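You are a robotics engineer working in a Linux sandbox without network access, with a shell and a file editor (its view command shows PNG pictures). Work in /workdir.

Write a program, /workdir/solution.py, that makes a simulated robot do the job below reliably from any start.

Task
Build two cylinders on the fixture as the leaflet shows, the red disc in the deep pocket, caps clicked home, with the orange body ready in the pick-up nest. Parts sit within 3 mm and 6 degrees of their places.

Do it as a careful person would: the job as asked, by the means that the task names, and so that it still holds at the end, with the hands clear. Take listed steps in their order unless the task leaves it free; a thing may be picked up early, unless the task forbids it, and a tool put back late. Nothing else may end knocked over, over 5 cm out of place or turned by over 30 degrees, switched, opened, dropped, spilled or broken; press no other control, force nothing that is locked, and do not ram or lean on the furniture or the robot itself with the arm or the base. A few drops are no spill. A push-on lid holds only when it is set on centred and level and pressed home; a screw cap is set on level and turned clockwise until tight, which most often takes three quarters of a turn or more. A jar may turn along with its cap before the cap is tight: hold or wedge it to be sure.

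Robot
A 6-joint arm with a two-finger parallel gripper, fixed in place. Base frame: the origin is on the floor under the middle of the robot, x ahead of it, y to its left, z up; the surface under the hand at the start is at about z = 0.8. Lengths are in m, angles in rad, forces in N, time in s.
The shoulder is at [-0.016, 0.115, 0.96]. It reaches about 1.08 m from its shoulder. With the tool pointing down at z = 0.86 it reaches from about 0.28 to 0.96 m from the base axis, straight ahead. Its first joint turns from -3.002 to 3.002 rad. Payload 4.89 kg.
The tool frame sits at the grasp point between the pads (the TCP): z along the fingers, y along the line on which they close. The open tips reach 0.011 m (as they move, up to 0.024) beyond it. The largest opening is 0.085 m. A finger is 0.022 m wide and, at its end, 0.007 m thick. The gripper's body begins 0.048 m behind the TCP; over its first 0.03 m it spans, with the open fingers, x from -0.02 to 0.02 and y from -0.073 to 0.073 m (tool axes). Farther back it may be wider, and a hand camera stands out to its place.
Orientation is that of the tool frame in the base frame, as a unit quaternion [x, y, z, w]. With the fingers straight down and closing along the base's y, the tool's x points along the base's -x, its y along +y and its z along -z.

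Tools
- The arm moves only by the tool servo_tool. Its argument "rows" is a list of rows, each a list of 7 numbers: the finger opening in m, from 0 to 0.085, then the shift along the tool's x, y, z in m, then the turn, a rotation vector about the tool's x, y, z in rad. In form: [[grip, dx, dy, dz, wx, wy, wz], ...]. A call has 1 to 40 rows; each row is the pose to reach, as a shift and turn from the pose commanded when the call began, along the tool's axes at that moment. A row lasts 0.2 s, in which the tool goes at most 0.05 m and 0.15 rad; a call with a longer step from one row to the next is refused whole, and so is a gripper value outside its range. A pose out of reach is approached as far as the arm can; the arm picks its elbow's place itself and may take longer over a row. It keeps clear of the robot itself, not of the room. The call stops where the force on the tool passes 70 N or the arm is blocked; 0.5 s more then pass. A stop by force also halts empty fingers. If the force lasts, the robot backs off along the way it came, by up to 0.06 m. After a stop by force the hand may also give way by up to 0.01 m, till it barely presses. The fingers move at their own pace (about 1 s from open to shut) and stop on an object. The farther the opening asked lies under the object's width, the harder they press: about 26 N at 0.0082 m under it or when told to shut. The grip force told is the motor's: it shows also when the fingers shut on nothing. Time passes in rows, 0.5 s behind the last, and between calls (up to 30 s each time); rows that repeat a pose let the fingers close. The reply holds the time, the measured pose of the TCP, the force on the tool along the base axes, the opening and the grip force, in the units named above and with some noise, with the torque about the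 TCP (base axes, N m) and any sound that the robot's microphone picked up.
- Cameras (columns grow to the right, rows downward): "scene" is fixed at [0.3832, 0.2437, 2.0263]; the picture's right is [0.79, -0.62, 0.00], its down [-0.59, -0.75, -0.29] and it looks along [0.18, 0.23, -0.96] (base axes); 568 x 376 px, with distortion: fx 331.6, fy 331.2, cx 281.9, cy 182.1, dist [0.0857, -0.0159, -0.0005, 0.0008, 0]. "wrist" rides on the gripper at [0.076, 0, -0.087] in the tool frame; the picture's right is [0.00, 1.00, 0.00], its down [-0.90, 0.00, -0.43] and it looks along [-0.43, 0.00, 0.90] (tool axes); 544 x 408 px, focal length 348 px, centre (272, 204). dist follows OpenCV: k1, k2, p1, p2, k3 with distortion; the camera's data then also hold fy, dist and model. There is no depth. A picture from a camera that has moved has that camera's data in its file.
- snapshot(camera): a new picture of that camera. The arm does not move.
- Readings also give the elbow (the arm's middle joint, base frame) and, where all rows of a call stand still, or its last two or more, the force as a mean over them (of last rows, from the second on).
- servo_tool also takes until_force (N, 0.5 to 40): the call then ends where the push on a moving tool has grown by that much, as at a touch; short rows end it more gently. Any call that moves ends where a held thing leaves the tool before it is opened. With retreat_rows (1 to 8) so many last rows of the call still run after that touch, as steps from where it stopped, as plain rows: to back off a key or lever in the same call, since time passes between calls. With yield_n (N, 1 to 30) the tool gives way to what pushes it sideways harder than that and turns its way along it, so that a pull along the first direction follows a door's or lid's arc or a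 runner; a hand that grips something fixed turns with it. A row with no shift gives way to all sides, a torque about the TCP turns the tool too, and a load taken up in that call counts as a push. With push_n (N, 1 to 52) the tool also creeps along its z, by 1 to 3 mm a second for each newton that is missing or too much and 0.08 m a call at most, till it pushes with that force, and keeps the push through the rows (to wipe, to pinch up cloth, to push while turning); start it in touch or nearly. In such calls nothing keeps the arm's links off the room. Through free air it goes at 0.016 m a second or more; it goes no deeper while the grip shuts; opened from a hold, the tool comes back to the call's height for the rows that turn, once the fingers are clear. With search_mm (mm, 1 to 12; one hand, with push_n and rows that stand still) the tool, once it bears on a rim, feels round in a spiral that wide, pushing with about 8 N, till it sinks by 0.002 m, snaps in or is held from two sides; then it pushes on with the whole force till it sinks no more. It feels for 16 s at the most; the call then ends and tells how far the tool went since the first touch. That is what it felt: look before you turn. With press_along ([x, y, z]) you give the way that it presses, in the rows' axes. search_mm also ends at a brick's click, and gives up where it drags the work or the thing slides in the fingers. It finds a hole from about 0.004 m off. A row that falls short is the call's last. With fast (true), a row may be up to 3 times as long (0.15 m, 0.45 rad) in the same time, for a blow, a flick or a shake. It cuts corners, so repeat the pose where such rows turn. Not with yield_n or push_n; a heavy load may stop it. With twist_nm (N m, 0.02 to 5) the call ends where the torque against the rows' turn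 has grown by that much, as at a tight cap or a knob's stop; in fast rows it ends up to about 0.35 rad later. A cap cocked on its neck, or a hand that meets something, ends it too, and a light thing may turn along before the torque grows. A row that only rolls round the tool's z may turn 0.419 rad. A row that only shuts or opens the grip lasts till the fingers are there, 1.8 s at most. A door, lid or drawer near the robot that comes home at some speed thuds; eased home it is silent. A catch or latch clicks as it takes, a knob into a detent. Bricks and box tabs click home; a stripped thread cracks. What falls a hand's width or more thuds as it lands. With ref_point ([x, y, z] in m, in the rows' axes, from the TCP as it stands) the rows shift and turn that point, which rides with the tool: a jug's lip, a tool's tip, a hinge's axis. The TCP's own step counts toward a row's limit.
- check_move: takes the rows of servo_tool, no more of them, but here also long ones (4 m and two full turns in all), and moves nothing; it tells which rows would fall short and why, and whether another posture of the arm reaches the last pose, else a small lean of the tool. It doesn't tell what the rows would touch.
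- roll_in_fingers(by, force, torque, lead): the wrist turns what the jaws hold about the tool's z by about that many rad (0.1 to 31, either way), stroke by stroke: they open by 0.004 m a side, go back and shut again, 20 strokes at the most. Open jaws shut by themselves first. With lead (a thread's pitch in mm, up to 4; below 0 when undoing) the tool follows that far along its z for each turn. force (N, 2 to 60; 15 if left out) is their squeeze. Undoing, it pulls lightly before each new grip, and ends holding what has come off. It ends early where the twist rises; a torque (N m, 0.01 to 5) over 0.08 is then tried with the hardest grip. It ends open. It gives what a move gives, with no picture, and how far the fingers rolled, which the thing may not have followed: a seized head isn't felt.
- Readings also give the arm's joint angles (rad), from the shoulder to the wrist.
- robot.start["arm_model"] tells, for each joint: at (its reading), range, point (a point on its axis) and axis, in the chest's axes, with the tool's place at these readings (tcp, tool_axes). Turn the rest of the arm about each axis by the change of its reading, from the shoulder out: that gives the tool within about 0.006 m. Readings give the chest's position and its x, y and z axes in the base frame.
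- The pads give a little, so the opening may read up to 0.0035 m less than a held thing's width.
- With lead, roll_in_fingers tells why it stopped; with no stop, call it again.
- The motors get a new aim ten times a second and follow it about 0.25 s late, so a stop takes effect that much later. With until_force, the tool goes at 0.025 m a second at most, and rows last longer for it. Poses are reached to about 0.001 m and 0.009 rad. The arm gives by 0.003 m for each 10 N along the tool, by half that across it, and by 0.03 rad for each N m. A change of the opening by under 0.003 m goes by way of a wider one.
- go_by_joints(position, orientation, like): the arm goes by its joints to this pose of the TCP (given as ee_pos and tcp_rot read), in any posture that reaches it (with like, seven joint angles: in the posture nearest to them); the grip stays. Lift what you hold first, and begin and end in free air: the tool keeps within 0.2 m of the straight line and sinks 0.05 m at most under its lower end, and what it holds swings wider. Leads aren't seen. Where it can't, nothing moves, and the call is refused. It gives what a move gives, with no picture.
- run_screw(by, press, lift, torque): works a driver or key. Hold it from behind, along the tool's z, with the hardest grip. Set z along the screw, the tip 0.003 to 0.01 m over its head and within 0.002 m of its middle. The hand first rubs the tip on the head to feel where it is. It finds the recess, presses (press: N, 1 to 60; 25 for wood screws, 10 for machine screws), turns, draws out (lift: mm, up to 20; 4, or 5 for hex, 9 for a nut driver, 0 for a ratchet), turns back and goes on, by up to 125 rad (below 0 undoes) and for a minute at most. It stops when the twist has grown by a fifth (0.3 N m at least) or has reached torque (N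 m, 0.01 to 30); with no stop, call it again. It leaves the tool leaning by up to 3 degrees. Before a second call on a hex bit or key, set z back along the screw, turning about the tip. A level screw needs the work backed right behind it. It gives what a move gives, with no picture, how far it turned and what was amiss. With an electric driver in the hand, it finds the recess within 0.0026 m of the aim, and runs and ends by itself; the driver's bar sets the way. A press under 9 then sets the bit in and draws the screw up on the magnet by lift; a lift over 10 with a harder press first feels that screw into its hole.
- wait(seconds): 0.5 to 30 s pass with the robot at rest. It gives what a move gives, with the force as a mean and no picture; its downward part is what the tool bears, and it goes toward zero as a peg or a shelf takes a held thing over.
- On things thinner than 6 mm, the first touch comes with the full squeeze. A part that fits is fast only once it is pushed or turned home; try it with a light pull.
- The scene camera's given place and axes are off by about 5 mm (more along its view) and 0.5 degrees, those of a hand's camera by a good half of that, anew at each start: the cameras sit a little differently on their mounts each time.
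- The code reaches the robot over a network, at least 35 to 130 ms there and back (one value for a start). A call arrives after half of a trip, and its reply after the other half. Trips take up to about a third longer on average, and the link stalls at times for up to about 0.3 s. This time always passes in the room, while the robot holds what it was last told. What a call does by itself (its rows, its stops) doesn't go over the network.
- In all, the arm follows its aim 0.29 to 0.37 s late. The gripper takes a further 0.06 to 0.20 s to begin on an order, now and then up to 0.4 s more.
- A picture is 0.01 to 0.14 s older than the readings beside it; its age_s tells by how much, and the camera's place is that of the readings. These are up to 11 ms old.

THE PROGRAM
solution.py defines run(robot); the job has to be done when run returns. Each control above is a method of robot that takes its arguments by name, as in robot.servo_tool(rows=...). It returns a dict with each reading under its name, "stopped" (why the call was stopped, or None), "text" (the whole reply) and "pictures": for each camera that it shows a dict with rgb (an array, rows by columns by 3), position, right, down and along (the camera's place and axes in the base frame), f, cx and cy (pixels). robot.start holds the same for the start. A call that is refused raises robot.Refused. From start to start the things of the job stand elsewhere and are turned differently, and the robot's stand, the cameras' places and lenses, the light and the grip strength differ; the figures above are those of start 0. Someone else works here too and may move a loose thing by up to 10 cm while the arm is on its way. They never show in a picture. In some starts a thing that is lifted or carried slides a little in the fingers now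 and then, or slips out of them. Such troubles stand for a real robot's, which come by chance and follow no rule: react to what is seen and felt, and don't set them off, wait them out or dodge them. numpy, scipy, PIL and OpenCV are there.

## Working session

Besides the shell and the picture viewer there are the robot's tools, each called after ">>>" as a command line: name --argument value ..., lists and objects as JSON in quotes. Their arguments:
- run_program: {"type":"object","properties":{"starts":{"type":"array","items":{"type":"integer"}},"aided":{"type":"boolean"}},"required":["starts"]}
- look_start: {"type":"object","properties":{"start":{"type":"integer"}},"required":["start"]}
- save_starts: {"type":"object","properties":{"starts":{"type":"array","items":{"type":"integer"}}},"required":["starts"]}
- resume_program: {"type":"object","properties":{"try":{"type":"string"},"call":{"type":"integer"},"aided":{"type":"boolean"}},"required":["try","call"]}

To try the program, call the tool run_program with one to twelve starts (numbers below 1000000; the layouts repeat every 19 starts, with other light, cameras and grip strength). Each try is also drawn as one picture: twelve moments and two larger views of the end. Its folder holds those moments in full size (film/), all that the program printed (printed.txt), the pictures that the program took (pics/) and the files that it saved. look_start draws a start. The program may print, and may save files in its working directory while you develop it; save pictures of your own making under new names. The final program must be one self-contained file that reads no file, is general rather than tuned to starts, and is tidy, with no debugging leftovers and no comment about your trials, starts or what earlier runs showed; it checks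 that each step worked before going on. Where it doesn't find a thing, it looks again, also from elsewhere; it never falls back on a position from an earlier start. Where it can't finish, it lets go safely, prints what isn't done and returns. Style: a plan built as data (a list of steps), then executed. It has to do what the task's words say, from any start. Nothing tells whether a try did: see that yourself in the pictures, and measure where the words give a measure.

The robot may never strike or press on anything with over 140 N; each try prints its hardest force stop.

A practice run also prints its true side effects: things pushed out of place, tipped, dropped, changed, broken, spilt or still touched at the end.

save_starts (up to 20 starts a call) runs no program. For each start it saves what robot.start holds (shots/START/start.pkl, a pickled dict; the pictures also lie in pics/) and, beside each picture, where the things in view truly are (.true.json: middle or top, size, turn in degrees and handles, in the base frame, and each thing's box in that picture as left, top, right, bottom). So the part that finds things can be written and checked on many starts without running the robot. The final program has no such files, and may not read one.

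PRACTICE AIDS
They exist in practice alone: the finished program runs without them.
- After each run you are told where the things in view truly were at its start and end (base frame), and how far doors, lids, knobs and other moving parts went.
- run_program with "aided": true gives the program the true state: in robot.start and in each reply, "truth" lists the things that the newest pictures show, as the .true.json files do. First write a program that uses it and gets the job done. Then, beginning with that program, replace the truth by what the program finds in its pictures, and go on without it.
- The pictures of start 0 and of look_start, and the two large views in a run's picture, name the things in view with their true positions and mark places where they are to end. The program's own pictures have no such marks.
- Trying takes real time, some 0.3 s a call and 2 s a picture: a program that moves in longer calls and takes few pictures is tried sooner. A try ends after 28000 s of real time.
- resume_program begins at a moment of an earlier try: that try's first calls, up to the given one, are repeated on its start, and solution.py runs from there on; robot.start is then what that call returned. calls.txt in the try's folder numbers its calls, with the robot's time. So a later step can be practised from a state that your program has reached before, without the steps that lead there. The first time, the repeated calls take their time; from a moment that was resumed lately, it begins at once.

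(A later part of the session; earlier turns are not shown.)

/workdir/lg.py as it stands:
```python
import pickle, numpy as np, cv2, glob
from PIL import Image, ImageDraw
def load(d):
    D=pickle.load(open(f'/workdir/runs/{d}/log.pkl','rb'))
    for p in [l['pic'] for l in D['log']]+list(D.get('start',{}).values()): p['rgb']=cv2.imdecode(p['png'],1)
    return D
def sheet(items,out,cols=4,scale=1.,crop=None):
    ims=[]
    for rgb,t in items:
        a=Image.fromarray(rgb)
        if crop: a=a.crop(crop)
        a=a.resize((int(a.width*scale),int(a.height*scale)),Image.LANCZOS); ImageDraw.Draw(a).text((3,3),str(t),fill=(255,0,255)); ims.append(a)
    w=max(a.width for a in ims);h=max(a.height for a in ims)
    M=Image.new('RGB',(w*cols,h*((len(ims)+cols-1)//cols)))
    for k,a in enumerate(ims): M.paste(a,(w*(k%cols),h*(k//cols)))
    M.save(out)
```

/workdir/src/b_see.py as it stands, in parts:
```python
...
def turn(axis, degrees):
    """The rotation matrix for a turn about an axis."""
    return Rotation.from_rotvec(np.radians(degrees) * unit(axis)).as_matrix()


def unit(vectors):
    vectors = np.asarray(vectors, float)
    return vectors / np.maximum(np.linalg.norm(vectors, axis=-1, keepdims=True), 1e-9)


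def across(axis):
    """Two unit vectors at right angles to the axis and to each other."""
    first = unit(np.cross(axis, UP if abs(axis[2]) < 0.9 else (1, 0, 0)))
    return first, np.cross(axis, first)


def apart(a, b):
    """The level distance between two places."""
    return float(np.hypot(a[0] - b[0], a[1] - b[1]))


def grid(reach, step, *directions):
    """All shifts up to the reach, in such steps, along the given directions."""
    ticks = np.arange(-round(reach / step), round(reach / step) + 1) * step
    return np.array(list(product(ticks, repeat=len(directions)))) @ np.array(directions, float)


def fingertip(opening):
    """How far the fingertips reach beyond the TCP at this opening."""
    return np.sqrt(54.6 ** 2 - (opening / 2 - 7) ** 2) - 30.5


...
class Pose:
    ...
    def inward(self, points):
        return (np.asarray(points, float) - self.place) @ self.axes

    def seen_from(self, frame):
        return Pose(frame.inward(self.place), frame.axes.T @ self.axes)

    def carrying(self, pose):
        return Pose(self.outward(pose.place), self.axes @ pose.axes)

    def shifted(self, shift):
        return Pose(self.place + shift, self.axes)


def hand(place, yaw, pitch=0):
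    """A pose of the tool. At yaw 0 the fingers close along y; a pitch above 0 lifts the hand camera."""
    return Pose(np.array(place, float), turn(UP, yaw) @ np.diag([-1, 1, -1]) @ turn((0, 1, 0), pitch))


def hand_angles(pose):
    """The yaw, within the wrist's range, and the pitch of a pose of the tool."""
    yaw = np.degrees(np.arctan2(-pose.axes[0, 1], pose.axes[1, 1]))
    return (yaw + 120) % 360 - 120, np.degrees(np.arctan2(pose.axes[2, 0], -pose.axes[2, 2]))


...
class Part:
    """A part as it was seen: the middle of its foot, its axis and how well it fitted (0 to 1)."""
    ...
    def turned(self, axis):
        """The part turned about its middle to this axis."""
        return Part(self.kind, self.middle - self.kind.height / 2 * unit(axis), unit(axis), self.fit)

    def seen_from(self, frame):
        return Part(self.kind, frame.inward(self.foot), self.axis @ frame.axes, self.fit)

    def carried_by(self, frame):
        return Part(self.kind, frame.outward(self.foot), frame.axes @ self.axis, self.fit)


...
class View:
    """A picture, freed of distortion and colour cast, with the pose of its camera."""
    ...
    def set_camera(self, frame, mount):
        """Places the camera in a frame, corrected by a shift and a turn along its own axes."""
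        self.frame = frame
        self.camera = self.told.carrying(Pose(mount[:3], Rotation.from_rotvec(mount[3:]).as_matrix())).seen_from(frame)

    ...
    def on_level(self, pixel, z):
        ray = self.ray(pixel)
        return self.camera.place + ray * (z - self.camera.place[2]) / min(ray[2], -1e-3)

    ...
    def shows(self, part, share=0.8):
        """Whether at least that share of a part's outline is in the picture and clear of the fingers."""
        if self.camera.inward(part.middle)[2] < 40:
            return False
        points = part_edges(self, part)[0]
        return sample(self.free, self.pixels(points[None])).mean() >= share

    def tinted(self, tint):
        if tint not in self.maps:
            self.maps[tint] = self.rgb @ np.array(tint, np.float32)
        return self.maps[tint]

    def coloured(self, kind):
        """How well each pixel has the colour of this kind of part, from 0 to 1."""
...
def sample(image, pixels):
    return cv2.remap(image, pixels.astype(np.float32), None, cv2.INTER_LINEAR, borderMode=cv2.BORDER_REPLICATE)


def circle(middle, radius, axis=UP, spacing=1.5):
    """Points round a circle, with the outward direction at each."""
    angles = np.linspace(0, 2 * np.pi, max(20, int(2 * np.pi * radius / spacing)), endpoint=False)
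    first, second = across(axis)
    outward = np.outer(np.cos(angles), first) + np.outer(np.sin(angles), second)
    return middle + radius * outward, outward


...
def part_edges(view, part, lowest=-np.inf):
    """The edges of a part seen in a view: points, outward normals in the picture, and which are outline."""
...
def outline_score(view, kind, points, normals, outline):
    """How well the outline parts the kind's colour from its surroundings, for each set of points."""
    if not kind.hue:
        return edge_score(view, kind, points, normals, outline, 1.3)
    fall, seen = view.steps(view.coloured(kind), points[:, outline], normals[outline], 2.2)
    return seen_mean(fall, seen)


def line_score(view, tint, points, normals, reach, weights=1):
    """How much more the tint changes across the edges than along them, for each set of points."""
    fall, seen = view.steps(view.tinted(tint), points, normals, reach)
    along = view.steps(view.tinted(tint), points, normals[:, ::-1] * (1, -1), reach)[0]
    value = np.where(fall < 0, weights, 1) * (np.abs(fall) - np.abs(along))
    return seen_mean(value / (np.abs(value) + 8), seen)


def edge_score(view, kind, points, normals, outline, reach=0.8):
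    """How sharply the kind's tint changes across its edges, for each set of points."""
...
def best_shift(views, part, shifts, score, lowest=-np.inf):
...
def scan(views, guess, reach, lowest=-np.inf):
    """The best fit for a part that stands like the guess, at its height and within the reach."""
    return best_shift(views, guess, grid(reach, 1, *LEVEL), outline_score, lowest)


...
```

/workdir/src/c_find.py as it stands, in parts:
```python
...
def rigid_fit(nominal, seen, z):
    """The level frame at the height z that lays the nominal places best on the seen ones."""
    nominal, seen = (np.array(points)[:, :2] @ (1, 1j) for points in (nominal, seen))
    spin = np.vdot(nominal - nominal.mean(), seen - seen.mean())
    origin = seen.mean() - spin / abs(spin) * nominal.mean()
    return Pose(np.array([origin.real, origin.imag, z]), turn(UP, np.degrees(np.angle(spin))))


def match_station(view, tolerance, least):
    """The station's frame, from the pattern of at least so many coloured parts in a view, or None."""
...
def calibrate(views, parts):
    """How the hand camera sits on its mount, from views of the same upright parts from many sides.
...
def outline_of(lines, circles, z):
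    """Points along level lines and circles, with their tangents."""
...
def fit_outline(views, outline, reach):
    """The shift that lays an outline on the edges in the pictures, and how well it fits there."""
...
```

```bash
cd /workdir; cat >> src/c_find.py <<'E'


# ---------------------------------------------------------------- finding a part that isn't where it was

def newly_seen(view, earlier, kind):
    """Where a picture has the kind's colour and differs from an earlier one that was taken from there."""
    size = view.rgb.shape[1::-1]
    corners = np.array(list(product((0.2, 0.8), repeat=2))) * size
    before = earlier.pixels([view.on_level(corner, 15) for corner in corners])
    warp = cv2.getPerspectiveTransform(before.astype(np.float32), corners.astype(np.float32))
    old = cv2.warpPerspective(earlier.rgb, warp, size, borderMode=cv2.BORDER_REPLICATE)
    old *= np.median((view.rgb + 1) / (old + 1), axis=(0, 1))
    near = np.ones((3, 3))
    change = np.maximum(view.rgb - cv2.dilate(old, near), cv2.erode(old, near) - view.rgb).max(2)
    return np.clip((change - 5) / 10, 0, 1) * view.coloured(kind)


def likely_places(views, maps, kind, places):
    """Those of the places that the maps of the views agree on best, with the best one first."""
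    total, count = 0, 0
    for view, weights in zip(views, maps):
        blur = 0.45 * kind.radius * view.focal[0] / view.camera.place[2]
        pixels = view.pixels(places)
        seen = sample(view.free, pixels)
        total = total + seen * np.sqrt(sample(cv2.GaussianBlur(weights * view.free, (0, 0), blur), pixels).clip(0))
        count = count + seen
    merit, places, found = (total / (count + 0.7)).ravel(), places.reshape(-1, 3), []
    while len(found) < 4 and merit.max() > 0.2:
        found.append(places[np.argmax(merit)])
        merit[np.linalg.norm(places - found[-1], axis=1) < 2.5 * kind.radius + 10] = 0
    return found


def block(low, high, step):
    """Places that fill a box, as rows of a table."""
    places = np.stack(np.meshgrid(*(np.arange(a, b + step, step) for a, b in zip(low, high))), -1)
    return places.reshape(len(places), -1, 3).astype(float)


def pose_score(view, kind, points, normals, outline):
    return outline_score(view, kind, points, normals, outline) if kind.hue else edge_score(view, kind, points, normals, outline, 1.1)


def face_score(views, part):
    """How clearly the edges inside the outline are seen, which tell a part's top from its underside."""
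    total = 0
    for view in views:
        points, normals, outline = part_edges(view, part)
        inner = points[None, ~outline]
        strength = max(line_score(view, part.kind.tint, inner + shift, normals[~outline], 1)[0] for shift in grid(0.5, 0.5, *LEVEL))
        total += (strength - 0.2) * inner.shape[1]
    return total


def fit_any_pose(views, kind, middle):
    """The best fit for a part that may stand, lie or lean in any way near this place."""
    upright = Part(kind, middle - kind.height / 2 * UP)
    one_way = kind.stack[0][0] > kind.stack[-1][0]
    axes = [turn(UP, heading) @ turn((0, 1, 0), tilt) @ UP
            for tilt, step in ((0, 360), (25, 45), (50, 30), (75, 20), (90, 15), (108, 15), (135, 30), (180, 360))
            for heading in range(0, 360, step) if one_way or tilt < 90 or (tilt == 90 and heading < 180)]
    shifts = grid(6, 1.5, *AXES)
    fits = sorted((best_shift(views, upright.turned(axis), shifts, pose_score) for axis in axes), key=lambda part: -part.fit)
    best = max((polish(views, part, pose_score) for part in fits[:4]), key=lambda part: part.fit)
    ways = [polish(views, best.turned(side * best.axis), edge_score) for side in ((1, -1) if kind.rings else (1,))]
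    best = max(ways, key=lambda part: face_score(views, part))
    if not (one_way or kind.rings) and best.tilt > 90:
        best = best.turned(-best.axis)
    return best_shift(views, best, np.zeros((1, 3)), outline_score)


def polish(views, part, score, angles=(12, 6, 3, 1.5)):
    """Turns and shifts a part in ever smaller steps for as long as its fit improves."""
    for angle in angles:
        shifts = grid(angle / 4, angle / 8, *AXES)
        part = best_shift(views, part, shifts, score)
        for _ in range(4):
            tries = [best_shift(views, part.turned(turn(pivot, side * angle) @ part.axis), shifts, score)
                     for pivot in across(part.axis) for side in (1, -1)]
            best = max(tries, key=lambda other: other.fit)
            if best.fit <= part.fit:
                break
            part = best
    return part


def gleam_in_bore(views, kind, body):
    """How clearly the top of a piston or spring shows in the bore of a body, from 0 to 1."""
    height, bright, *dark = kind.gleam
    _, outward = circle(np.zeros(3), 7)
    middles = body.at(height) + np.concatenate([grid(3, 0.5, *LEVEL) + rise * UP for rise in range(-2, 5)])
    total = 0
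    for view in views:
        lustre = view.coloured(kind) * view.tinted(kind.tint).clip(0)
        light, *beside = (sample(lustre, view.pixels(middles[:, None] + radius * outward)) for radius in (bright, *dark))
        total = total + ((light - np.mean(beside, 0)) / (light + 15)).mean(1)
    return float(total.max()) / len(views)
E
cat > src/d_arm.py <<'E'


# ---------------------------------------------------------------- the arm

class Trouble(Exception):
    """Something didn't go as planned."""


class Arm:
    """Moves the hand in the station's frame and keeps track of the pose that it was told."""

    def __init__(self, robot):
        self.robot, self.reading = robot, robot.start
        self.frame = Pose(800 * UP, AXES)
        self.mount = np.zeros(6)
        self.told = self.tool
        self.opening = 85
        self.held = None        # the part in the fingers, in the tool's axes

    @property
    def tool(self):
        return Pose(1000 * np.array(self.reading["ee_pos"]), Rotation.from_quat(self.reading["tcp_rot"]).as_matrix())

    @property
    def pose(self):
        return self.tool.seen_from(self.frame)

    @property
    def aim(self):
        return self.told.seen_from(self.frame)

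    @property
    def width(self):
        return 1000 * self.reading["width"]

    def look(self, camera="wrist"):
        picture = self.robot.snapshot(camera=camera)["pictures"][camera]
        if camera == "wrist":
            return View(picture, self.frame, self.mount, self.tool, self.width)
        return View(picture, self.frame)

    def send(self, poses, **options):
        """One call through the poses. Tells whether it ran to its end."""
        steps = [pose.seen_from(self.aim) for pose in poses]
        rows = [[self.opening / 1000, *(step.place / 1000), *Rotation.from_matrix(step.axes).as_rotvec()] for step in steps]
        self.reading = self.robot.servo_tool(rows=np.array(rows).tolist(), **options)
        stopped, end = self.reading["stopped"], self.frame.carrying(poses[-1])
        if not stopped:
            self.told = end
        elif "row's line" in stopped:
            way = unit(end.place - self.told.place)
            self.told = Pose(self.told.place + way * (way @ (self.tool.place - self.told.place)), end.axes)
        else:
            self.told = self.tool
        if self.held and (self.width < 3 or "left the tool" in (stopped or "")):
            name, self.held = self.held.kind.name, None
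            raise Trouble(f"the {name} slipped out of the fingers")
        return not stopped

    def follow(self, poses, pace=35, rest=3, **options):
        """Goes through the poses in straight lines, by at most the pace in each row."""
        corners = [np.append(pose.place, hand_angles(pose)) for pose in (self.aim, *poses)]
        path = []
        for a, b in zip(corners, corners[1:]):
            count = int(max(np.linalg.norm(b[:3] - a[:3]) / pace, np.abs(b[3:] - a[3:]).sum() / 7)) + 1
            path += [hand(values[:3], *values[3:]) for values in np.linspace(a, b, count + 1)[1:]]
        stretches = [path[first:first + 22] for first in range(0, len(path), 22)]
        stretches[-1] += path[-1:] * rest
        return all(self.send(stretch, **options) for stretch in stretches)

    def go(self, *poses, pace=35):
        """Goes through free air and makes sure that the hand has arrived."""
        if not self.follow(poses, pace):
            raise Trouble("the arm was stopped on its way")
        for _ in range(3):
            miss = self.pose.seen_from(poses[-1])
            if np.linalg.norm(miss.place) < 6 and Rotation.from_matrix(miss.axes).magnitude() < 0.025:
                return
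            self.told = self.tool
            self.follow(poses[-1:], 15)
        raise Trouble("a pose is out of reach")

    def shift(self, way, pace=10, **options):
        """Moves by so much from the pose told. Tells whether it got there without a stop."""
        return self.follow([self.aim.shifted(way)], pace, rest=2, **options)

    def settle(self, point, target, tolerance):
        """Brings a point that rides with the tool onto the target, going by the measured pose."""
        for _ in range(6):
            miss = target - self.pose.outward(point)
            if np.hypot(miss[0], miss[1]) < tolerance and abs(miss[2]) < tolerance + 0.4:
                return
            self.shift(miss * (0.6 if np.linalg.norm(miss) < 2 else 0.85))
        if np.linalg.norm(target - self.pose.outward(point)) > 2.5:
            raise Trouble("the hand didn't settle")

    def lower(self, depth, force, pace=1):
        """Goes down by the depth at most. Tells whether it touched something with that force."""
        return not self.shift(-depth * UP, max(pace, depth / 20), until_force=force)

    def grip(self, opening):
        self.opening = min(opening, 85)
        self.send([self.aim] * 4)

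    def release(self, spare=7):
        """Opens the fingers by so much beyond what they hold."""
        self.held, opening = None, self.width + spare + 1
        for _ in range(3):
            self.grip(opening)
            if self.width > self.opening - 3:
                return
        raise Trouble("the fingers didn't open")

    def rise(self):
        """Goes straight up to where the empty hand is clear of everything."""
        if self.aim.place[2] < TRAVEL_HEIGHT - 10:
            self.follow([self.aim.shifted(20 * UP), self.aim.shifted(max(TRAVEL_HEIGHT - self.aim.place[2], 20) * UP)], 18, rest=1)

    def travel(self, pose, opening=85):
        """Takes the empty hand to a pose, by way of the travel height."""
        self.rise()
        self.opening = opening
        self.go(*([pose.shifted((TRAVEL_HEIGHT - pose.place[2]) * UP)] if pose.place[2] < TRAVEL_HEIGHT else []), pose)

    def look_from(self, pose):
        self.travel(pose)
        return self.look()
E
cat > src/e_grasp.py <<'E'


# ---------------------------------------------------------------- planning a grasp

YAW_RANGE = (-85, 195)
PITCH_RANGE = (-40, 70)


@dataclass(frozen=True)
class Grasp:
    pose: Pose
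    opening: float
    width: float
    sure: bool      # whether it is known how the part will sit in the fingers
    cost: float


def hand_points(opening):
    """Points on the outside of the fingers, the gripper, the camera and the wrist, in the tool's axes."""
    half, tip = opening / 2, fingertip(opening)
    points = [(x, side * (half + share * thickness), tip - back)
              for back, thickness in ((0, 7), (8, 8), (17, 13), (27, 18), (38, 22), (55, 32))
              for x, share, side in product(np.linspace(-11, 11, 5), (0, 0.5, 1), (1, -1))]
    points += product((-20, 0, 20), np.linspace(-1, 1, 15) * (60 + 0.15 * opening), (-48, -78))
    points += product((55, 75, 95), np.linspace(-40, 40, 6), (-77,))
    wrist = [circle(-back * UP, radius, UP, 20)[0] for back, radius in ((85, 38), (160, 45), (242, 65))]
    return np.concatenate([points, *wrist])


class Ground:
    """The height of the hardware and of the given parts over the table."""

    def __init__(self, parts, free_at=None):
        self.boxes = np.array([box for box in HARDWARE.values() if free_at is None or not (
            box[0] < free_at[0] < box[1] and box[2] < free_at[1] < box[3] and free_at[2] < box[4] - 3)])
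        self.discs = np.array([(*part.at((bottom + top) / 2)[:2], radius, part.at(top)[2] if part.tilt < 5 else part.rims[:, 2].max())
                               for part in parts for radius, bottom, top in part.kind.stack]).reshape(-1, 4)

    def height(self, points, margin=0):
        x, y = points[..., :1], points[..., 1:2]
        left, right, front, back, top = self.boxes.T
        boxes = top * ((x > left - margin) & (x < right + margin) & (y > front - margin) & (y < back + margin))
        middle_x, middle_y, radius, top = self.discs.T
        discs = top * (np.hypot(x - middle_x, y - middle_y) < radius + margin)
        return np.concatenate([boxes, discs], -1).max(-1)

    def clearance(self, points, margin):
        return float((points[..., 2] - self.height(points, margin)).min())


def upright_pitch(axis):
    """The pitch of the hand that brings an axis, given in the tool's axes, nearest to upright."""
    return float(np.clip(np.degrees(np.arctan2(axis[0], -axis[2])) % 360 - (360 if axis[0] < 0 else 0), *PITCH_RANGE))


def grasp_options(part, ground, margin):
    """Ways to take hold of a part that keep the hand clear of the ground by the margin."""
    kind, standing = part.kind, part.tilt < 5
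    _, bottom, top = kind.stack[-1]
    core = np.array([part.at(height) for height in np.arange(bottom + 0.25, top, 0.5)])
    heading = np.degrees(np.arctan2(part.axis[1], part.axis[0]))
    yaws = [*np.arange(-75, 196, 15), *(() if standing else np.clip((heading + np.array([-60, 120])) % 360 - 120, *YAW_RANGE))]
    for yaw, pitch, spare in product(yaws, (0, -15, PITCH_RANGE[0]), (12, 6)):
        axes = hand((0, 0, 0), yaw, pitch).axes
        square = abs(part.axis @ axes[:, 1]) < 0.15
        if pitch and (standing or not square or part.middle[1] > -60):
            continue
        rims = (part.rims - part.middle) @ axes
        opening = min(np.ptp(rims[:, 1]) + spare, 85)
        if standing:
            opening = min(opening, kind.width + spare + 4)
        tip = fingertip(kind.width)
        fingers = np.concatenate([hand_points(opening), hand_points(kind.width)])
        for along in (0, -3, 3, -6, 6, -9, 9, -12, 12)[:3 if standing else None]:
            tips = part.at(kind.pinch) if standing else part.middle + 7 * axes[:, 2]
            pose = Pose(tips - axes @ (along, 0, tip), axes)
            lift = max(1.2 - ground.clearance(pose.outward(fingers), margin), 0)
            if standing and lift > (0 if margin > 1 else top - kind.pinch - 3):
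                continue
            pose = pose.shifted(lift * UP)
            pinched, beside = (local[(np.abs(local[:, 0]) < 11 + slack) & (local[:, 2] < tip + slack)]
                               for local, slack in ((pose.inward(core), -1), (pose.inward(part.rims), 1.5)))
            length = len(pinched) / 2
            if length < 2:
                continue
            sure = square and np.abs(beside[:, 1]).max(initial=0) < kind.width / 2 + 1.5
            axis = part.axis @ axes
            left_over = Part(kind, UP, hand((0, 0, 0), 0, upright_pitch(axis)).axes @ axis).tilt if sure else part.tilt + 20
            cost = (0.1 * max(left_over - 22, 0) + 3 * (not square) + 0.02 * abs(pitch) + 0.15 * abs(along) * (2 if standing else 0.3)
                    + (spare < 10) + lift * standing - 0.3 * min(length, 10))
            yield Grasp(pose, opening, kind.width if sure else np.ptp(rims[:, 1]), sure, cost)


def plan_grasp(part, ground, yaw, failed):
    """The best grasp near this yaw, and unlike the ones that have failed."""
    def cost(grasp):
        like = sum(abs(grasp.pose.axes[:, 1] @ other.pose.axes[:, 1]) > 0.9 for other in failed
                   if apart(other.pose.place, grasp.pose.place) < 20)
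        return grasp.cost + 0.004 * abs(hand_angles(grasp.pose)[0] - yaw) + 4 * like

    options = [replace(grasp, cost=grasp.cost + penalty) for margin, penalty in ((2.5, 0), (0.5, 4), (-2, 12))
               for grasp in grasp_options(part, ground, margin)]
    if not options:
        raise Trouble(f"the fingers can't get at the {part.kind.name}")
    return min(options, key=cost)
E
cat > src/f_job.py <<'E'


# ---------------------------------------------------------------- the job

ATTEMPTS = 10
GOOD_FIT = 0.55
PECKS = [(0, 0), (0, 0), (0.8, 0), (-0.8, 0), (0, 0.8), (0, -0.8), (1.6, 0), (-1.6, 0), (1, 1.2), (-1, -1.2),
         (-1, 1.2), (1, -1.2), (2.5, 0), (-2.5, 0), (3.4, 0), (-3.4, 0)]


class Job:
    """What is known of the station and its parts, and the actions that the plan names."""

    def __init__(self, robot):
        self.arm = Arm(robot)
        self.survey = []        # the first pictures, each with the pose that it was taken from
        self.loose = {}         # for each open step, its part as it was last seen
        self.strayed = set()    # the steps whose part may have fallen since
        self.bodies = {}        # for each site, the body in it
        self.closed = set()     # the sites whose body has a cap
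        self.failed = []        # grasps that didn't work

    # ------------------------------------------------------------ getting the lie of the land

    def prepare(self):
        for _ in range(3):
            try:
                self.find_station()
                return self.take_survey()
            except Trouble as trouble:
                print(f"Looking again: {trouble}.")
        raise Trouble("the station wasn't found")

    def first_sight(self):
        """The station's frame roughly, from the scene camera or else from turning the hand camera about."""
        arm = self.arm
        views, here = [arm.look("scene")], arm.aim.place
        for yaw in (None, 90, 45, 0, -45, -90):
            if yaw is not None:
                self.arm.follow([hand(here, yaw + hand_angles(hand((0, 0, 0), 0).seen_from(Pose(UP, arm.frame.axes)))[0])])
                views += [arm.look(), arm.look("scene")]
            for view, tolerance in product(views, (25, 40)):
                if frame := match_station(view, tolerance, 4):
                    return frame
        for view in views:
            if frame := match_station(view, 15, 3):
                return frame
        raise Trouble("the parts rail isn't in sight")

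    def find_station(self):
        arm = self.arm
        arm.frame = self.first_sight()
        for _ in range(4):
            frame = match_station(arm.look_from(hand(*OVERVIEW)), 15, 3)
            if frame is None:
                break
            moved, arm.frame = apart(frame.place, arm.frame.place), frame
            if moved < 20:
                return
        raise Trouble("the parts rail isn't under the hand")

    def take_survey(self):
        """Calibrates the hand camera, ties the frame to the fixture and the nest, and places the parts."""
        arm = self.arm
        views = [arm.look_from(hand(*stop)) for stop in SURVEY]
        arm.mount, parts, miss = calibrate(views, [Part(step.kind, np.array(step.home, float)) for step in LANDMARKS])
        if miss > 0.5:
            raise Trouble("the pictures of the parts don't agree")
        rise = np.median([part.foot[2] - step.home[2] for part, step in zip(parts, LANDMARKS)])
        self.reframe(views, Pose(rise * UP, AXES))
        nominal, seen = [], []
        for outline in (FIXTURE_OUTLINE, NEST_OUTLINE):
            middle = outline_of(*outline)[0].mean(0)
            close = [view for view in views if view.camera.inward(middle)[2] < 240 and view.shows(Part(CAP, middle), 0.95)]
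            shift, fit = fit_outline(close, outline, 18) if close else (None, 0)
            if fit < GOOD_FIT:
                raise Trouble("the fixture or the nest wasn't recognised")
            nominal.append(middle)
            seen.append(middle + shift)
        self.reframe(views, rigid_fit(nominal, seen, 0))
        self.survey = [(view.tool.seen_from(arm.frame), view) for view in views]
        for step in PLAN:
            guess = Part(step.kind, np.array(step.home, float))
            self.loose[step] = scan([view for view in views if view.shows(guess, 1)] or views[:1], guess, 27)

    def reframe(self, views, correction):
        self.arm.frame = self.arm.frame.carrying(correction)
        for view in views:
            view.set_camera(self.arm.frame, self.arm.mount)

    def ground(self, step, free_at=None):
        """Everything that stands about, apart from the step's own part."""
        others = [part for other, part in self.loose.items() if other is not step]
        caps = [Part(CAP, self.bodies[site].at(self.bodies[site].kind.height - RECESS)) for site in self.closed]
        return Ground([*others, *self.bodies.values(), *caps], free_at)

    # ------------------------------------------------------------ finding a part

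    def inspect(self, place, yaws):
        """Pictures of a place from above, with the camera on different sides of it."""
        x, y = np.clip(place[0], -400, 400), np.clip(place[1], -230, 210)
        if y > 90:
            x = np.clip(x, -235, 30)
        here = hand_angles(self.arm.aim)[0]
        order = yaws if abs(here - yaws[0]) <= abs(here - yaws[-1]) else yaws[::-1]
        return [self.arm.look_from(hand((x, y, max(TRAVEL_HEIGHT, place[2] + 85)), yaw)) for yaw in order]

    def locate(self, step):
        """The step's part as it is now: first where it was last seen, then wherever something has changed."""
        kind, last = step.kind, self.loose[step]
        if step not in self.strayed:
            views = self.inspect(last.middle, (90, 0))
            lowest = SHALLOW.rim if apart(last.foot, SHALLOW.floor) < 3 else -np.inf
            part = refine(views, scan(views, last, 8, lowest), AXES, lowest)
            if part.fit > GOOD_FIT and abs(part.foot[2] - last.foot[2]) < 2.5:
                return replace(part, foot=np.append(part.foot[:2], last.foot[2]))
            print(f"The {kind.name} isn't where it was.")
        best = Part(kind, last.foot)
        for place in self.clues(step):
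            part = self.examine(step, place)
            best = max(best, part, key=lambda other: other.fit)
            if best.fit > GOOD_FIT + 0.1:
                break
        if best.fit < GOOD_FIT - 0.1:
            raise Trouble(f"the {kind.name} wasn't found")
        return best

    def clues(self, step):
        """Places where the step's part may be, found by taking the first pictures again."""
        kind, last = step.kind, self.loose[step].middle
        if last[1] < -60:
            yield last
        nearest = sorted(self.survey, key=lambda stop: apart(stop[1].on_level(stop[1].centre - (0, 40), 0), last))
        views, maps, tried = [], [], []
        for batch, reach in ((nearest[:7], 110), (nearest[7:], 330)):
            for pose, earlier in (stop for stop in self.survey if any(stop is other for other in batch)):
                views.append(self.arm.look_from(hand(pose.place, *hand_angles(pose))))
                maps.append(newly_seen(views[-1], earlier, kind))
            places = block((max(last[0] - reach, -420), max(last[1] - reach, -230), 4), (min(last[0] + reach, 420), min(last[1] + reach, 300), 68), 4)
            for place in likely_places(views, maps, kind, places):
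                if all(apart(place, other) > 10 for other in tried):
                    tried.append(place)
                    yield place
            yield np.array(step.home) + kind.height / 2 * UP

    def examine(self, step, place):
        """The step's part in whatever pose fits best near this place."""
        kind = step.kind
        views = self.inspect(place, (180, 90, 0))
        if kind.hue:
            place = (likely_places(views, [view.coloured(kind) for view in views], kind, block(place - 20, place + 20, 2)) or [place])[0]
        part = fit_any_pose(views, kind, place)
        if part.tilt < (4 if kind.rings else 12):
            part = refine(views, part.turned(UP), AXES)
        if any(apart(part.middle, self.bodies[site].foot) < 8 for site in self.closed):
            return replace(part, fit=0)
        return part

    # ------------------------------------------------------------ taking and carrying

    def pick(self, step, part):
        """Grips the part and notes how it sits in the fingers."""
        arm, kind = self.arm, step.kind
        grasp = plan_grasp(part, self.ground(step, part.middle if part.tilt > 5 else None), step.site.yaw, self.failed)
        tips = fingertip(grasp.width) * UP
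        target = grasp.pose.outward(tips)
        above = part.rims[:, 2].max() + 8 - grasp.pose.outward(hand_points(grasp.opening))[:, 2].min()
        above = max(above, 8 - self.ground(step).clearance(grasp.pose.outward(hand_points(grasp.opening)), 6))
        arm.travel(grasp.pose.shifted(above * UP), grasp.opening)
        arm.settle(tips, target + above * UP, 0.9)
        self.confirm(part)
        self.failed.append(grasp)
        if arm.lower(above, 5, 3):
            if arm.pose.outward(tips)[2] > target[2] + 2.5:
                raise Trouble(f"the fingers touched something above the {kind.name}")
            arm.shift(1.2 * UP)
        else:
            arm.settle(tips, target, 0.8)
        arm.grip(0)
        if not kind.width - 4.5 < arm.width < grasp.width + 2 if grasp.sure else arm.width < 3:
            arm.grip(grasp.opening)
            raise Trouble(f"the fingers didn't close on the {kind.name} as expected")
        self.failed.pop()
        held = part.seen_from(arm.pose)
        if grasp.sure:
            held = held.turned(held.axis * (1, 0, 1))
            held = replace(held, foot=held.foot * (1, 0, 1))
        arm.held = held
        return grasp

    def confirm(self, part):
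        """Makes sure with a last look that the part is still under the hand."""
        view = self.arm.look()
        if part.tilt < 5 and view.shows(part, 0.6):
            seen = scan([view], part, 6)
            if seen.fit < 0.3 or (seen.fit > GOOD_FIT and apart(seen.foot, part.foot) > 2.5):
                raise Trouble(f"the {part.kind.name} is no longer under the hand")

    def sight_held(self):
        """Where a picture shows the held part, in the tool's axes. Only wide parts show well enough."""
        arm = self.arm
        if not arm.held.kind.rings:
            return arm.held
        pose, views = arm.pose, [arm.look()]
        part, plane = arm.held.carried_by(pose), pose.axes.T[[0, 2]]
        leans = [part.turned(turn(pose.axes[:, 1], angle) @ part.axis) for angle in range(-12, 13, 3)]
        rough = max((best_shift(views, lean, grid(8, 1, *plane), outline_score) for lean in leans), key=lambda other: other.fit)
        leans = [rough.turned(turn(pose.axes[:, 1], angle) @ rough.axis) for angle in range(-6, 7)]
        return max((best_shift(views, best_shift(views, lean, grid(2.4, 0.6, *plane), edge_score), grid(0.6, 0.15, *plane), edge_score)
                    for lean in leans), key=lambda other: other.fit).seen_from(pose)

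    def carry(self, step, goal, yaw):
        """Carries the held part low over the hardware, by way of the gate if it has to cross the duct."""
        arm = self.arm
        start, (first_yaw, pitch) = arm.aim.place, hand_angles(arm.aim)
        stops = [(start[0], start[1], first_yaw)]
        if (start[1] < 150) != (goal[1] < 150) or 30 < start[1] < 150:
            gate = np.clip(start[0] if start[1] > 30 else goal[0], *GATE)
            stops.append((gate, np.clip(start[1], 0, 165), first_yaw))
            stops.append((gate, np.clip(goal[1], 0, 165), yaw))
        stops.append((goal[0], goal[1], yaw))
        load = np.concatenate([hand_points(arm.width), arm.held.rims])
        swept = np.concatenate([hand((x, y, 0), turned, pitch).outward(load)
                                for a, b in zip(stops, stops[1:]) for x, y, turned in np.linspace(a, b, 25)])
        height = max(9 - self.ground(step, arm.held.carried_by(arm.pose).middle).clearance(swept, 5), start[2] + 10)
        self.strayed.add(step)
        arm.shift((height - start[2]) * UP, 12)
        arm.go(*(hand((x, y, height), turned, pitch) for x, y, turned in stops[1:]), pace=22)

    def lay_down(self, step, stand_up):
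        """Puts the held part on the bare table, turned as near to upright as the hand allows."""
        arm = self.arm
        pitch = upright_pitch(arm.held.axis) if stand_up else hand_angles(arm.aim)[1]
        yaw = 0 if stand_up else min((0, 90, 180), key=lambda turned: (hand((0, 0, 0), turned).axes @ arm.held.axis)[0])
        self.carry(step, BARE_TABLE, yaw)
        tilted = hand((*BARE_TABLE, 0), yaw, pitch)
        load = np.concatenate([hand_points(arm.width), hand_points(arm.width + 16), arm.held.rims])
        middle = tilted.outward(arm.held.middle)
        resting = tilted.shifted((BARE_TABLE[0] - middle[0], BARE_TABLE[1] - middle[1], -tilted.outward(load)[:, 2].min()))
        arm.go(resting.shifted(20 * UP), pace=12)
        arm.lower(arm.pose.place[2] - resting.place[2] - 8, 4, 3) or arm.lower(14, 3)
        self.loose[step] = arm.held.carried_by(arm.pose)
        arm.shift(0.8 * UP)
        arm.release(15)
        arm.shift(40 * UP)

    # ------------------------------------------------------------ the actions of the plan

    def bring(self, step, first_sight, goal, rim):
        """Carries the held part over the goal and down to just above the rim, upright."""
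        arm = self.arm
        self.carry(step, goal, step.site.yaw)
        now = self.sight_held()
        slid, leant = now.middle - first_sight.middle, now.axis - first_sight.axis
        if np.linalg.norm(slid) > 1 or np.linalg.norm(leant) > 0.05:
            print(f"The {step.kind.name} has slid in the fingers.")
            arm.held = replace(arm.held, foot=arm.held.foot + slid).turned(arm.held.axis + leant)
        axes = hand((0, 0, 0), step.site.yaw, upright_pitch(arm.held.axis)).axes
        arm.go(Pose(np.append(goal[:2], rim + 10) - axes @ arm.held.foot, axes), pace=10)

    def foot_height(self):
        return self.arm.pose.outward(self.arm.held.foot)[2]

    def enter(self, goal, rim, floor, force):
        """Lowers the held part through the rim. Where it lands on the rim, it is lifted and tried a little aside."""
        arm = self.arm
        arm.settle(arm.held.foot, np.append(goal[:2], rim + 10), 1.2)
        start = rim + 2.5
        if arm.lower(self.foot_height() - start, force, 1.5):
            start = self.foot_height() + 2.5
            arm.shift(2.5 * UP)
        for aside in PECKS:
            arm.settle(arm.held.foot, np.append(goal[:2] + arm.pose.axes[:2, :2] @ aside, start), 0.45)
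            touched = arm.lower(self.foot_height() - floor, force)
            if not touched or self.foot_height() < start - 4.3:
                return
            arm.shift((start - self.foot_height()) * UP)
        raise Trouble(f"the {arm.held.kind.name} doesn't go in")

    def seat(self, step, first_sight):
        site = step.site
        goal = np.array(site.floor)
        self.bring(step, first_sight, goal, site.rim)
        self.enter(goal, site.rim, goal[2] - 2.5, 3)
        if self.foot_height() > goal[2] + 1:
            self.arm.lower(self.foot_height() - goal[2] + 2, 5)
        self.let_go(step)

    def insert(self, step, first_sight):
        """The part is let go inside the bore, with the fingertips still above the body."""
        arm, body = self.arm, self.bodies[step.site]
        top = body.at(body.kind.height)
        self.bring(step, first_sight, top, top[2] + 4 - RECESS)
        below_tips = arm.pose.outward(hand_points(arm.width))[:, 2].min() - self.foot_height()
        self.enter(top, top[2] - RECESS, top[2] + 2 - below_tips, 3)
        self.let_go(step)

    def close(self, step, first_sight):
        body = self.bodies[step.site]
        top = body.at(body.kind.height)
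        self.bring(step, first_sight, top, top[2])
        self.enter(top, top[2] + 0.8, top[2] - RECESS - 1, 6)
        self.arm.lower(self.foot_height() - top[2] + RECESS + 4, 10)
        self.let_go(step)

    def let_go(self, step):
        self.loose[step] = self.arm.held.carried_by(self.arm.pose)
        self.arm.release()
        self.arm.rise()

    # ------------------------------------------------------------ checking

    def is_done(self, step):
        """Looks whether the step's part is in its place. A cap is also pressed home and felt."""
        site, kind = step.site, step.kind
        if step.action == "insert":
            body = self.bodies[site]
            views = [self.arm.look_from(hand(body.foot + (45, 0, TRAVEL_HEIGHT - body.foot[2]), 0)), *self.inspect(body.middle, (90,))]
            return gleam_in_bore(views, kind, body) > 0.25
        foot = np.array(site.floor) if step.action == "seat" else self.bodies[site].at(self.bodies[site].kind.height - RECESS)
        lowest = site.rim if step.action == "seat" else foot[2] + RECESS - 0.5
        views = self.inspect(foot, (90, 0))
        part = refine(views, scan(views, Part(kind, foot), 4, lowest), AXES, lowest)
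        if part.fit < 0.45 or apart(part.foot, foot) > 2.2 or abs(part.foot[2] - foot[2]) > (2 if step.action == "seat" else 4.5):
            return False
        if face_score(views, part) < face_score(views, part.turned(-UP)):
            return False
        if step.action == "close":
            return self.press_home(step, foot + kind.height * UP)
        self.bodies[site] = replace(part, foot=np.append(part.foot[:2], foot[2]))
        return True

    def press_home(self, step, top):
        """Presses a cap with the shut fingers. Tells whether its top is then as low as that of a clicked one."""
        arm, tips = self.arm, fingertip(0) * UP
        arm.travel(hand(top + (fingertip(0) + 14) * UP, step.site.yaw), 0)
        arm.grip(0)
        for force in (20, 30, 38):
            arm.settle(tips, top + 7 * UP, 1)
            arm.lower(20, force)
            pressed = arm.pose.outward(tips)[2]
            arm.shift((top[2] + 7 - pressed) * UP)
            if abs(pressed - top[2] - 0.3) < 1.5:
                self.closed.add(step.site)
                return True
        return False

    # ------------------------------------------------------------ carrying out a step

    def attempt(self, step):
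        part = self.loose[step] = self.locate(step)
        if part.tilt < 5:
            self.strayed.discard(step)
        grasp = self.pick(step, part)
        try:
            if part.tilt < 5:
                getattr(self, step.action)(step, self.sight_held())
            else:
                print(f"The {step.kind.name} has fallen over and is stood up again.")
                self.lay_down(step, grasp.sure)
        except Trouble:
            if not self.arm.held:
                self.loose[step] = part.turned(UP).seen_from(Pose(part.foot - self.arm.pose.place * (1, 1, 0), AXES))
            raise

    def perform(self, step):
        for _ in range(ATTEMPTS):
            try:
                if self.arm.held:
                    self.lay_down(step, True)
                self.attempt(step)
            except Trouble as trouble:
                print(f"Trouble: {trouble}.")
            try:
                if not self.arm.held and step in self.strayed and apart(self.loose[step].foot, step.site.floor) < 45 and self.is_done(step):
                    del self.loose[step]
                    return True
            except Trouble as trouble:
                print(f"Trouble: {trouble}.")
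        return False

    def leave(self):
        """Lets go of what is held, low over the bare table, and takes the hand away."""
        try:
            if self.arm.held:
                self.lay_down(None, True)
            self.arm.travel(hand(*OVERVIEW)) if self.survey else None
        except Trouble as trouble:
            print(f"Trouble: {trouble}.")


def run(robot):
    job, steps = Job(robot), list(PLAN)
    try:
        job.prepare()
        while steps and job.perform(steps[0]):
            print(f"Done: {steps.pop(0)}.")
    except (Trouble, robot.Refused) as trouble:
        print(f"Stopped: {trouble}.")
    job.leave()
    print("Not done: " + "; ".join(map(str, steps)) + "." if steps else "The job is done.")
E
cat > hooks.py <<'E'


# ======== dev hooks
import pickle as _pk, time as _tm, traceback as _tb, sys as _sys
np.set_printoptions(suppress=True, precision=1, linewidth=200)
_L=[]; _T=open('trace.txt','w',buffering=1); _n=[0]; _truth=[None]
_KN={'red disc part':RED,'green practice body':GREEN,'orange practice body':ORANGE,'wide white piston':WHITE,'narrow brass piston':BRASS,'copper spring':SPRING,'yellow practice cap':CAP}
def _w(*a): print(_n[0],*a,file=_T)
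_print=print
def print(*a,**k):
    if 'file' in k: return _print(*a,**k)
    _w('>>>',*a)
    if not str(a[0]).startswith('Done'): _print(*a)
def _f(x):
    if isinstance(x,Part): return f"<{x.kind.name[:6]} {np.round(x.foot,2).tolist()} ax {np.round(x.axis,2).tolist() if x.tilt>.01 else ''} fit {x.fit:.2f}>"
    if isinstance(x,Grasp): return f"<grasp {x.pose.place} {np.round(hand_angles(x.pose))} op {x.opening:.0f} w {x.width:.0f} sure {x.sure} cost {x.cost:.1f}>"
    if isinstance(x,Pose): return f"<pose {x.place} {np.degrees(np.arctan2(x.axes[1,0],x.axes[0,0])):.2f}>"
    if isinstance(x,(tuple,list)): return '['+' '.join(map(_f,x))+']'
    if isinstance(x,float): return f'{x:.2f}'
    if isinstance(x,View): return 'V'
    return str(x)
def _wrap(o,name):
    g=getattr(o,name) if o else globals()[name]
    def h(*a,**k):
        t=_tm.process_time(); r=g(*a,**k); t=_tm.process_time()-t; _w('   ',name,'->',_f(r),f'({t:.0f}s)' if t>2 else ''); return r
    setattr(o,name,h) if o else globals().__setitem__(name,h)
for _k in ('calibrate','fit_outline','plan_grasp','gleam_in_bore','fit_any_pose','likely_places','match_station'): _wrap(None,_k)
for _k in ('locate','examine','sight_held','is_done','press_home'): _wrap(Job,_k)
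def _callers(): return '/'.join([f.name for f in _tb.extract_stack() if f.name not in('h','run','_run','perform','attempt','<genexpr>','<listcomp>','follow','_send','_look','_callers','<module>','_refine')][-3:])
_s0=Arm.send
def _send(s,poses,**k):
    _n[0]+=1
    try: return _s0(s,poses,**k)
    finally:
        r=s.reading; c=_callers()
        if 'look_from' not in c and 'rise' not in c or r['stopped']:
            _w(c,'t',r['time_s'],s.pose.place,np.round(hand_angles(s.pose),1),'foot %s'%s.pose.outward(s.held.foot) if s.held else '','F',np.array(r.get('mean force') or r['contact_force']),'w %.1f'%s.width,(r['stopped'] or '')[:30],[l for l in r['text'].split('\n') if 'heard' in l] or '')
Arm.send=_send
def _look(s,camera='wrist'):
    _n[0]+=1; r=s.robot.snapshot(camera=camera); p=r['pictures'][camera]; c=_callers()
    v=View(p,s.frame,s.mount,s.tool,s.width) if camera=='wrist' else View(p,s.frame)
    q=dict(p); rgb=q.pop('rgb'); q['png']=cv2.imencode('.jpg',rgb,[cv2.IMWRITE_JPEG_QUALITY,97,cv2.IMWRITE_JPEG_SAMPLING_FACTOR,0x111111])[1]
    T=r.get('truth') or []; T=T['things'] if isinstance(T,dict) else T
    _L.append(dict(n=_n[0],tag=c,cam=camera,pic=q,tool=(s.tool.place,s.tool.axes),width=s.width,frame=(s.frame.place,s.frame.axes),mount=s.mount,truth=T))
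    near=[(apart(s.frame.inward(1000*np.array(t['centre'])),s.pose.place),i,t) for i,t in enumerate(T) if t['name'] in _KN]
    _w('look',c,s.pose.place,*[f"| {t['name'][:8]} {s.frame.inward(1000*np.array(t['centre']))} t{t.get('tilt')}"+(f" inhand {s.tool.inward(1000*np.array(t['centre']))}" if s.held else '') for d,i,t in sorted(near) if d<(15 if s.held else 50)])
    return v
Arm.look=_look
_r0=refine
def _refine(*a,**k):
    r=_r0(*a,**k)
    if 'calibrate' not in _callers(): _w('    refine',_f(r))
    return r
refine=_refine
_run=run
def run(robot):
    try: _run(robot)
    except Exception: _print(_tb.format_exc()[-900:]); _w(_tb.format_exc())
    finally: _pk.dump(_L,open('log.pkl','wb'))
E
cat > mk.sh <<'E'
#!/bin/bash
# mk.sh [dev [extra.py]]
cd /workdir; cat src/*.py > final.py
if [ "$1" = dev ]; then cat final.py hooks.py $2 > solution.py; else cp final.py solution.py; fi
python -m py_compile solution.py && wc -l final.py
E
chmod +x mk.sh; ./mk.sh dev
```

```text
1272 final.py
```

```bash
cd /workdir; wc -l src/*; grep -c "^class View" final.py; grep -n "^def \|^class " final.py | awk -F'[ (:]' '{print $3}' | sort | uniq -d; cat > t11.py <<'E'
from t1 import *
g=Ground([Part(s.kind,np.array(s.home,float)) for s in PLAN[:0]])
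for s in PLAN:
    g=Ground([Part(o.kind,np.array(o.home,float)) for o in PLAN if o is not s]); t=time.time()
    p=Part(s.kind,np.array(s.home,float)); q=plan_grasp(p,g,s.site.yaw,[]); print(s,q.pose.place,np.round(hand_angles(q.pose)),q.opening,q.width,q.sure,round(q.cost,1),round(time.time()-t,1))
g=Ground([])
def lying(k,xy,z,head,tilt):
    p=Part(k,np.array([*xy,0.])).turned(turn(UP,head)@turn((0,1,0),tilt)@UP); return replace(p,foot=p.foot+(z-p.rims[:,2].min())*UP)
for k,xy,z,h,tl in ((BRASS,(-84,96.5),0,30,104),(BRASS,(-84,96.5),0,170,104),(WHITE,(-60,-115),0,180,110),(SPRING,(-60,101),0,0,90),(SPRING,(-60,35),0,0,90),(CAP,(-60,-115),0,0,180),(CAP,(-60,64),7.5,0,180),(GREEN,(-60,-115),0,170,90),(GREEN,(-60,-115),0,170,180),(BRASS,(-60,154),0,0,104)):
    p=lying(k,xy,z,h,tl); t=time.time()
    try: q=plan_grasp(p,g,0,[]); a=p.axis@q.pose.axes; print(k.name,xy,h,tl,'->',q.pose.inward(p.middle),np.round(hand_angles(q.pose)),round(q.opening),round(q.width),q.sure,round(q.cost,1),'pitch',round(upright_pitch(a)),round(time.time()-t,1))
    except Trouble as e: print(e)
E
python t11.py
```

```text
  142 src/a_data.py
  314 src/b_see.py
  183 src/c_find.py
  127 src/d_arm.py
  105 src/e_grasp.py
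  401 src/f_job.py
 1272 total
1
red disc to the deep pocket [-50.5  191.7   67.53] [0. 0.] 51.9413160236748 40 True -1.8 0.3
wide white piston to the deep pocket [-93.     0.    42.02] [0. 0.] 24 8 True -2.1 0.3
copper spring to the deep pocket [-143.     0.    40.6] [0. 0.] 27.4 15.4 True -3.0 0.3
yellow cap to the deep pocket [-35.     0.    34.03] [0. 0.] 51.94131602367481 40 True -1.1 0.3
green body to the shallow pocket [-201.      0.     41.53] [0. 0.] 51.94131602367481 40 True -3.0 0.3
narrow brass piston to the shallow pocket [93.    0.   42.02] [0. 0.] 24 8 True -2.1 0.3
copper spring to the shallow pocket [143.    0.   40.6] [0. 0.] 27.4 15.4 True -3.0 0.3
yellow cap to the shallow pocket [35.    0.   34.03] [-45.   0.] 51.963313764700715 40 True -1.1 0.3
orange body to the pick-up nest [201.     0.    42.53] [-45.   0.] 51.96331376470073 40 True -3.0 0.2
the fingers can't get at the narrow brass piston
narrow brass piston (-84, 96.5) 170 104 -> [ 0.    0.   23.68] [90.  0.] 28 22 False 25.0 pitch -40 0.2
wide white piston (-60, -115) 180 110 -> [-7.46  0.   22.78] [  0. -15.] 32 8 True -0.5 pitch 70 0.4
copper spring (-60, 101) 0 90 -> [-3.   0.  17.6] [90.  0.] 34 22 False 12.9 pitch -40 0.2
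copper spring (-60, 35) 0 90 -> [ 0.   0.  17.6] [90.  0.] 34 22 False 12.8 pitch -40 0.2
yellow cap (-60, -115) 0 180 -> [ 7.23  0.   20.12] [  0. -15.] 52 40 True 7.3 pitch 70 0.8
yellow cap (-60, 64) 0 180 -> [ 0.    0.   19.23] [105.   0.] 52 40 True 7.9 pitch 70 0.3
green body (-60, -115) 170 90 -> [ 0.    0.   15.53] [-10.   0.] 52 40 True -3.0 pitch 70 0.4
green body (-60, -115) 170 180 -> [ 0.73  0.   16.4 ] [  0. -40.] 52 40 True 2.6 pitch 70 0.9
narrow brass piston (-60, 154) 0 104 -> [ 0.    0.   19.03] [90.  0.] 33 21 False 22.2 pitch -40 0.2
```

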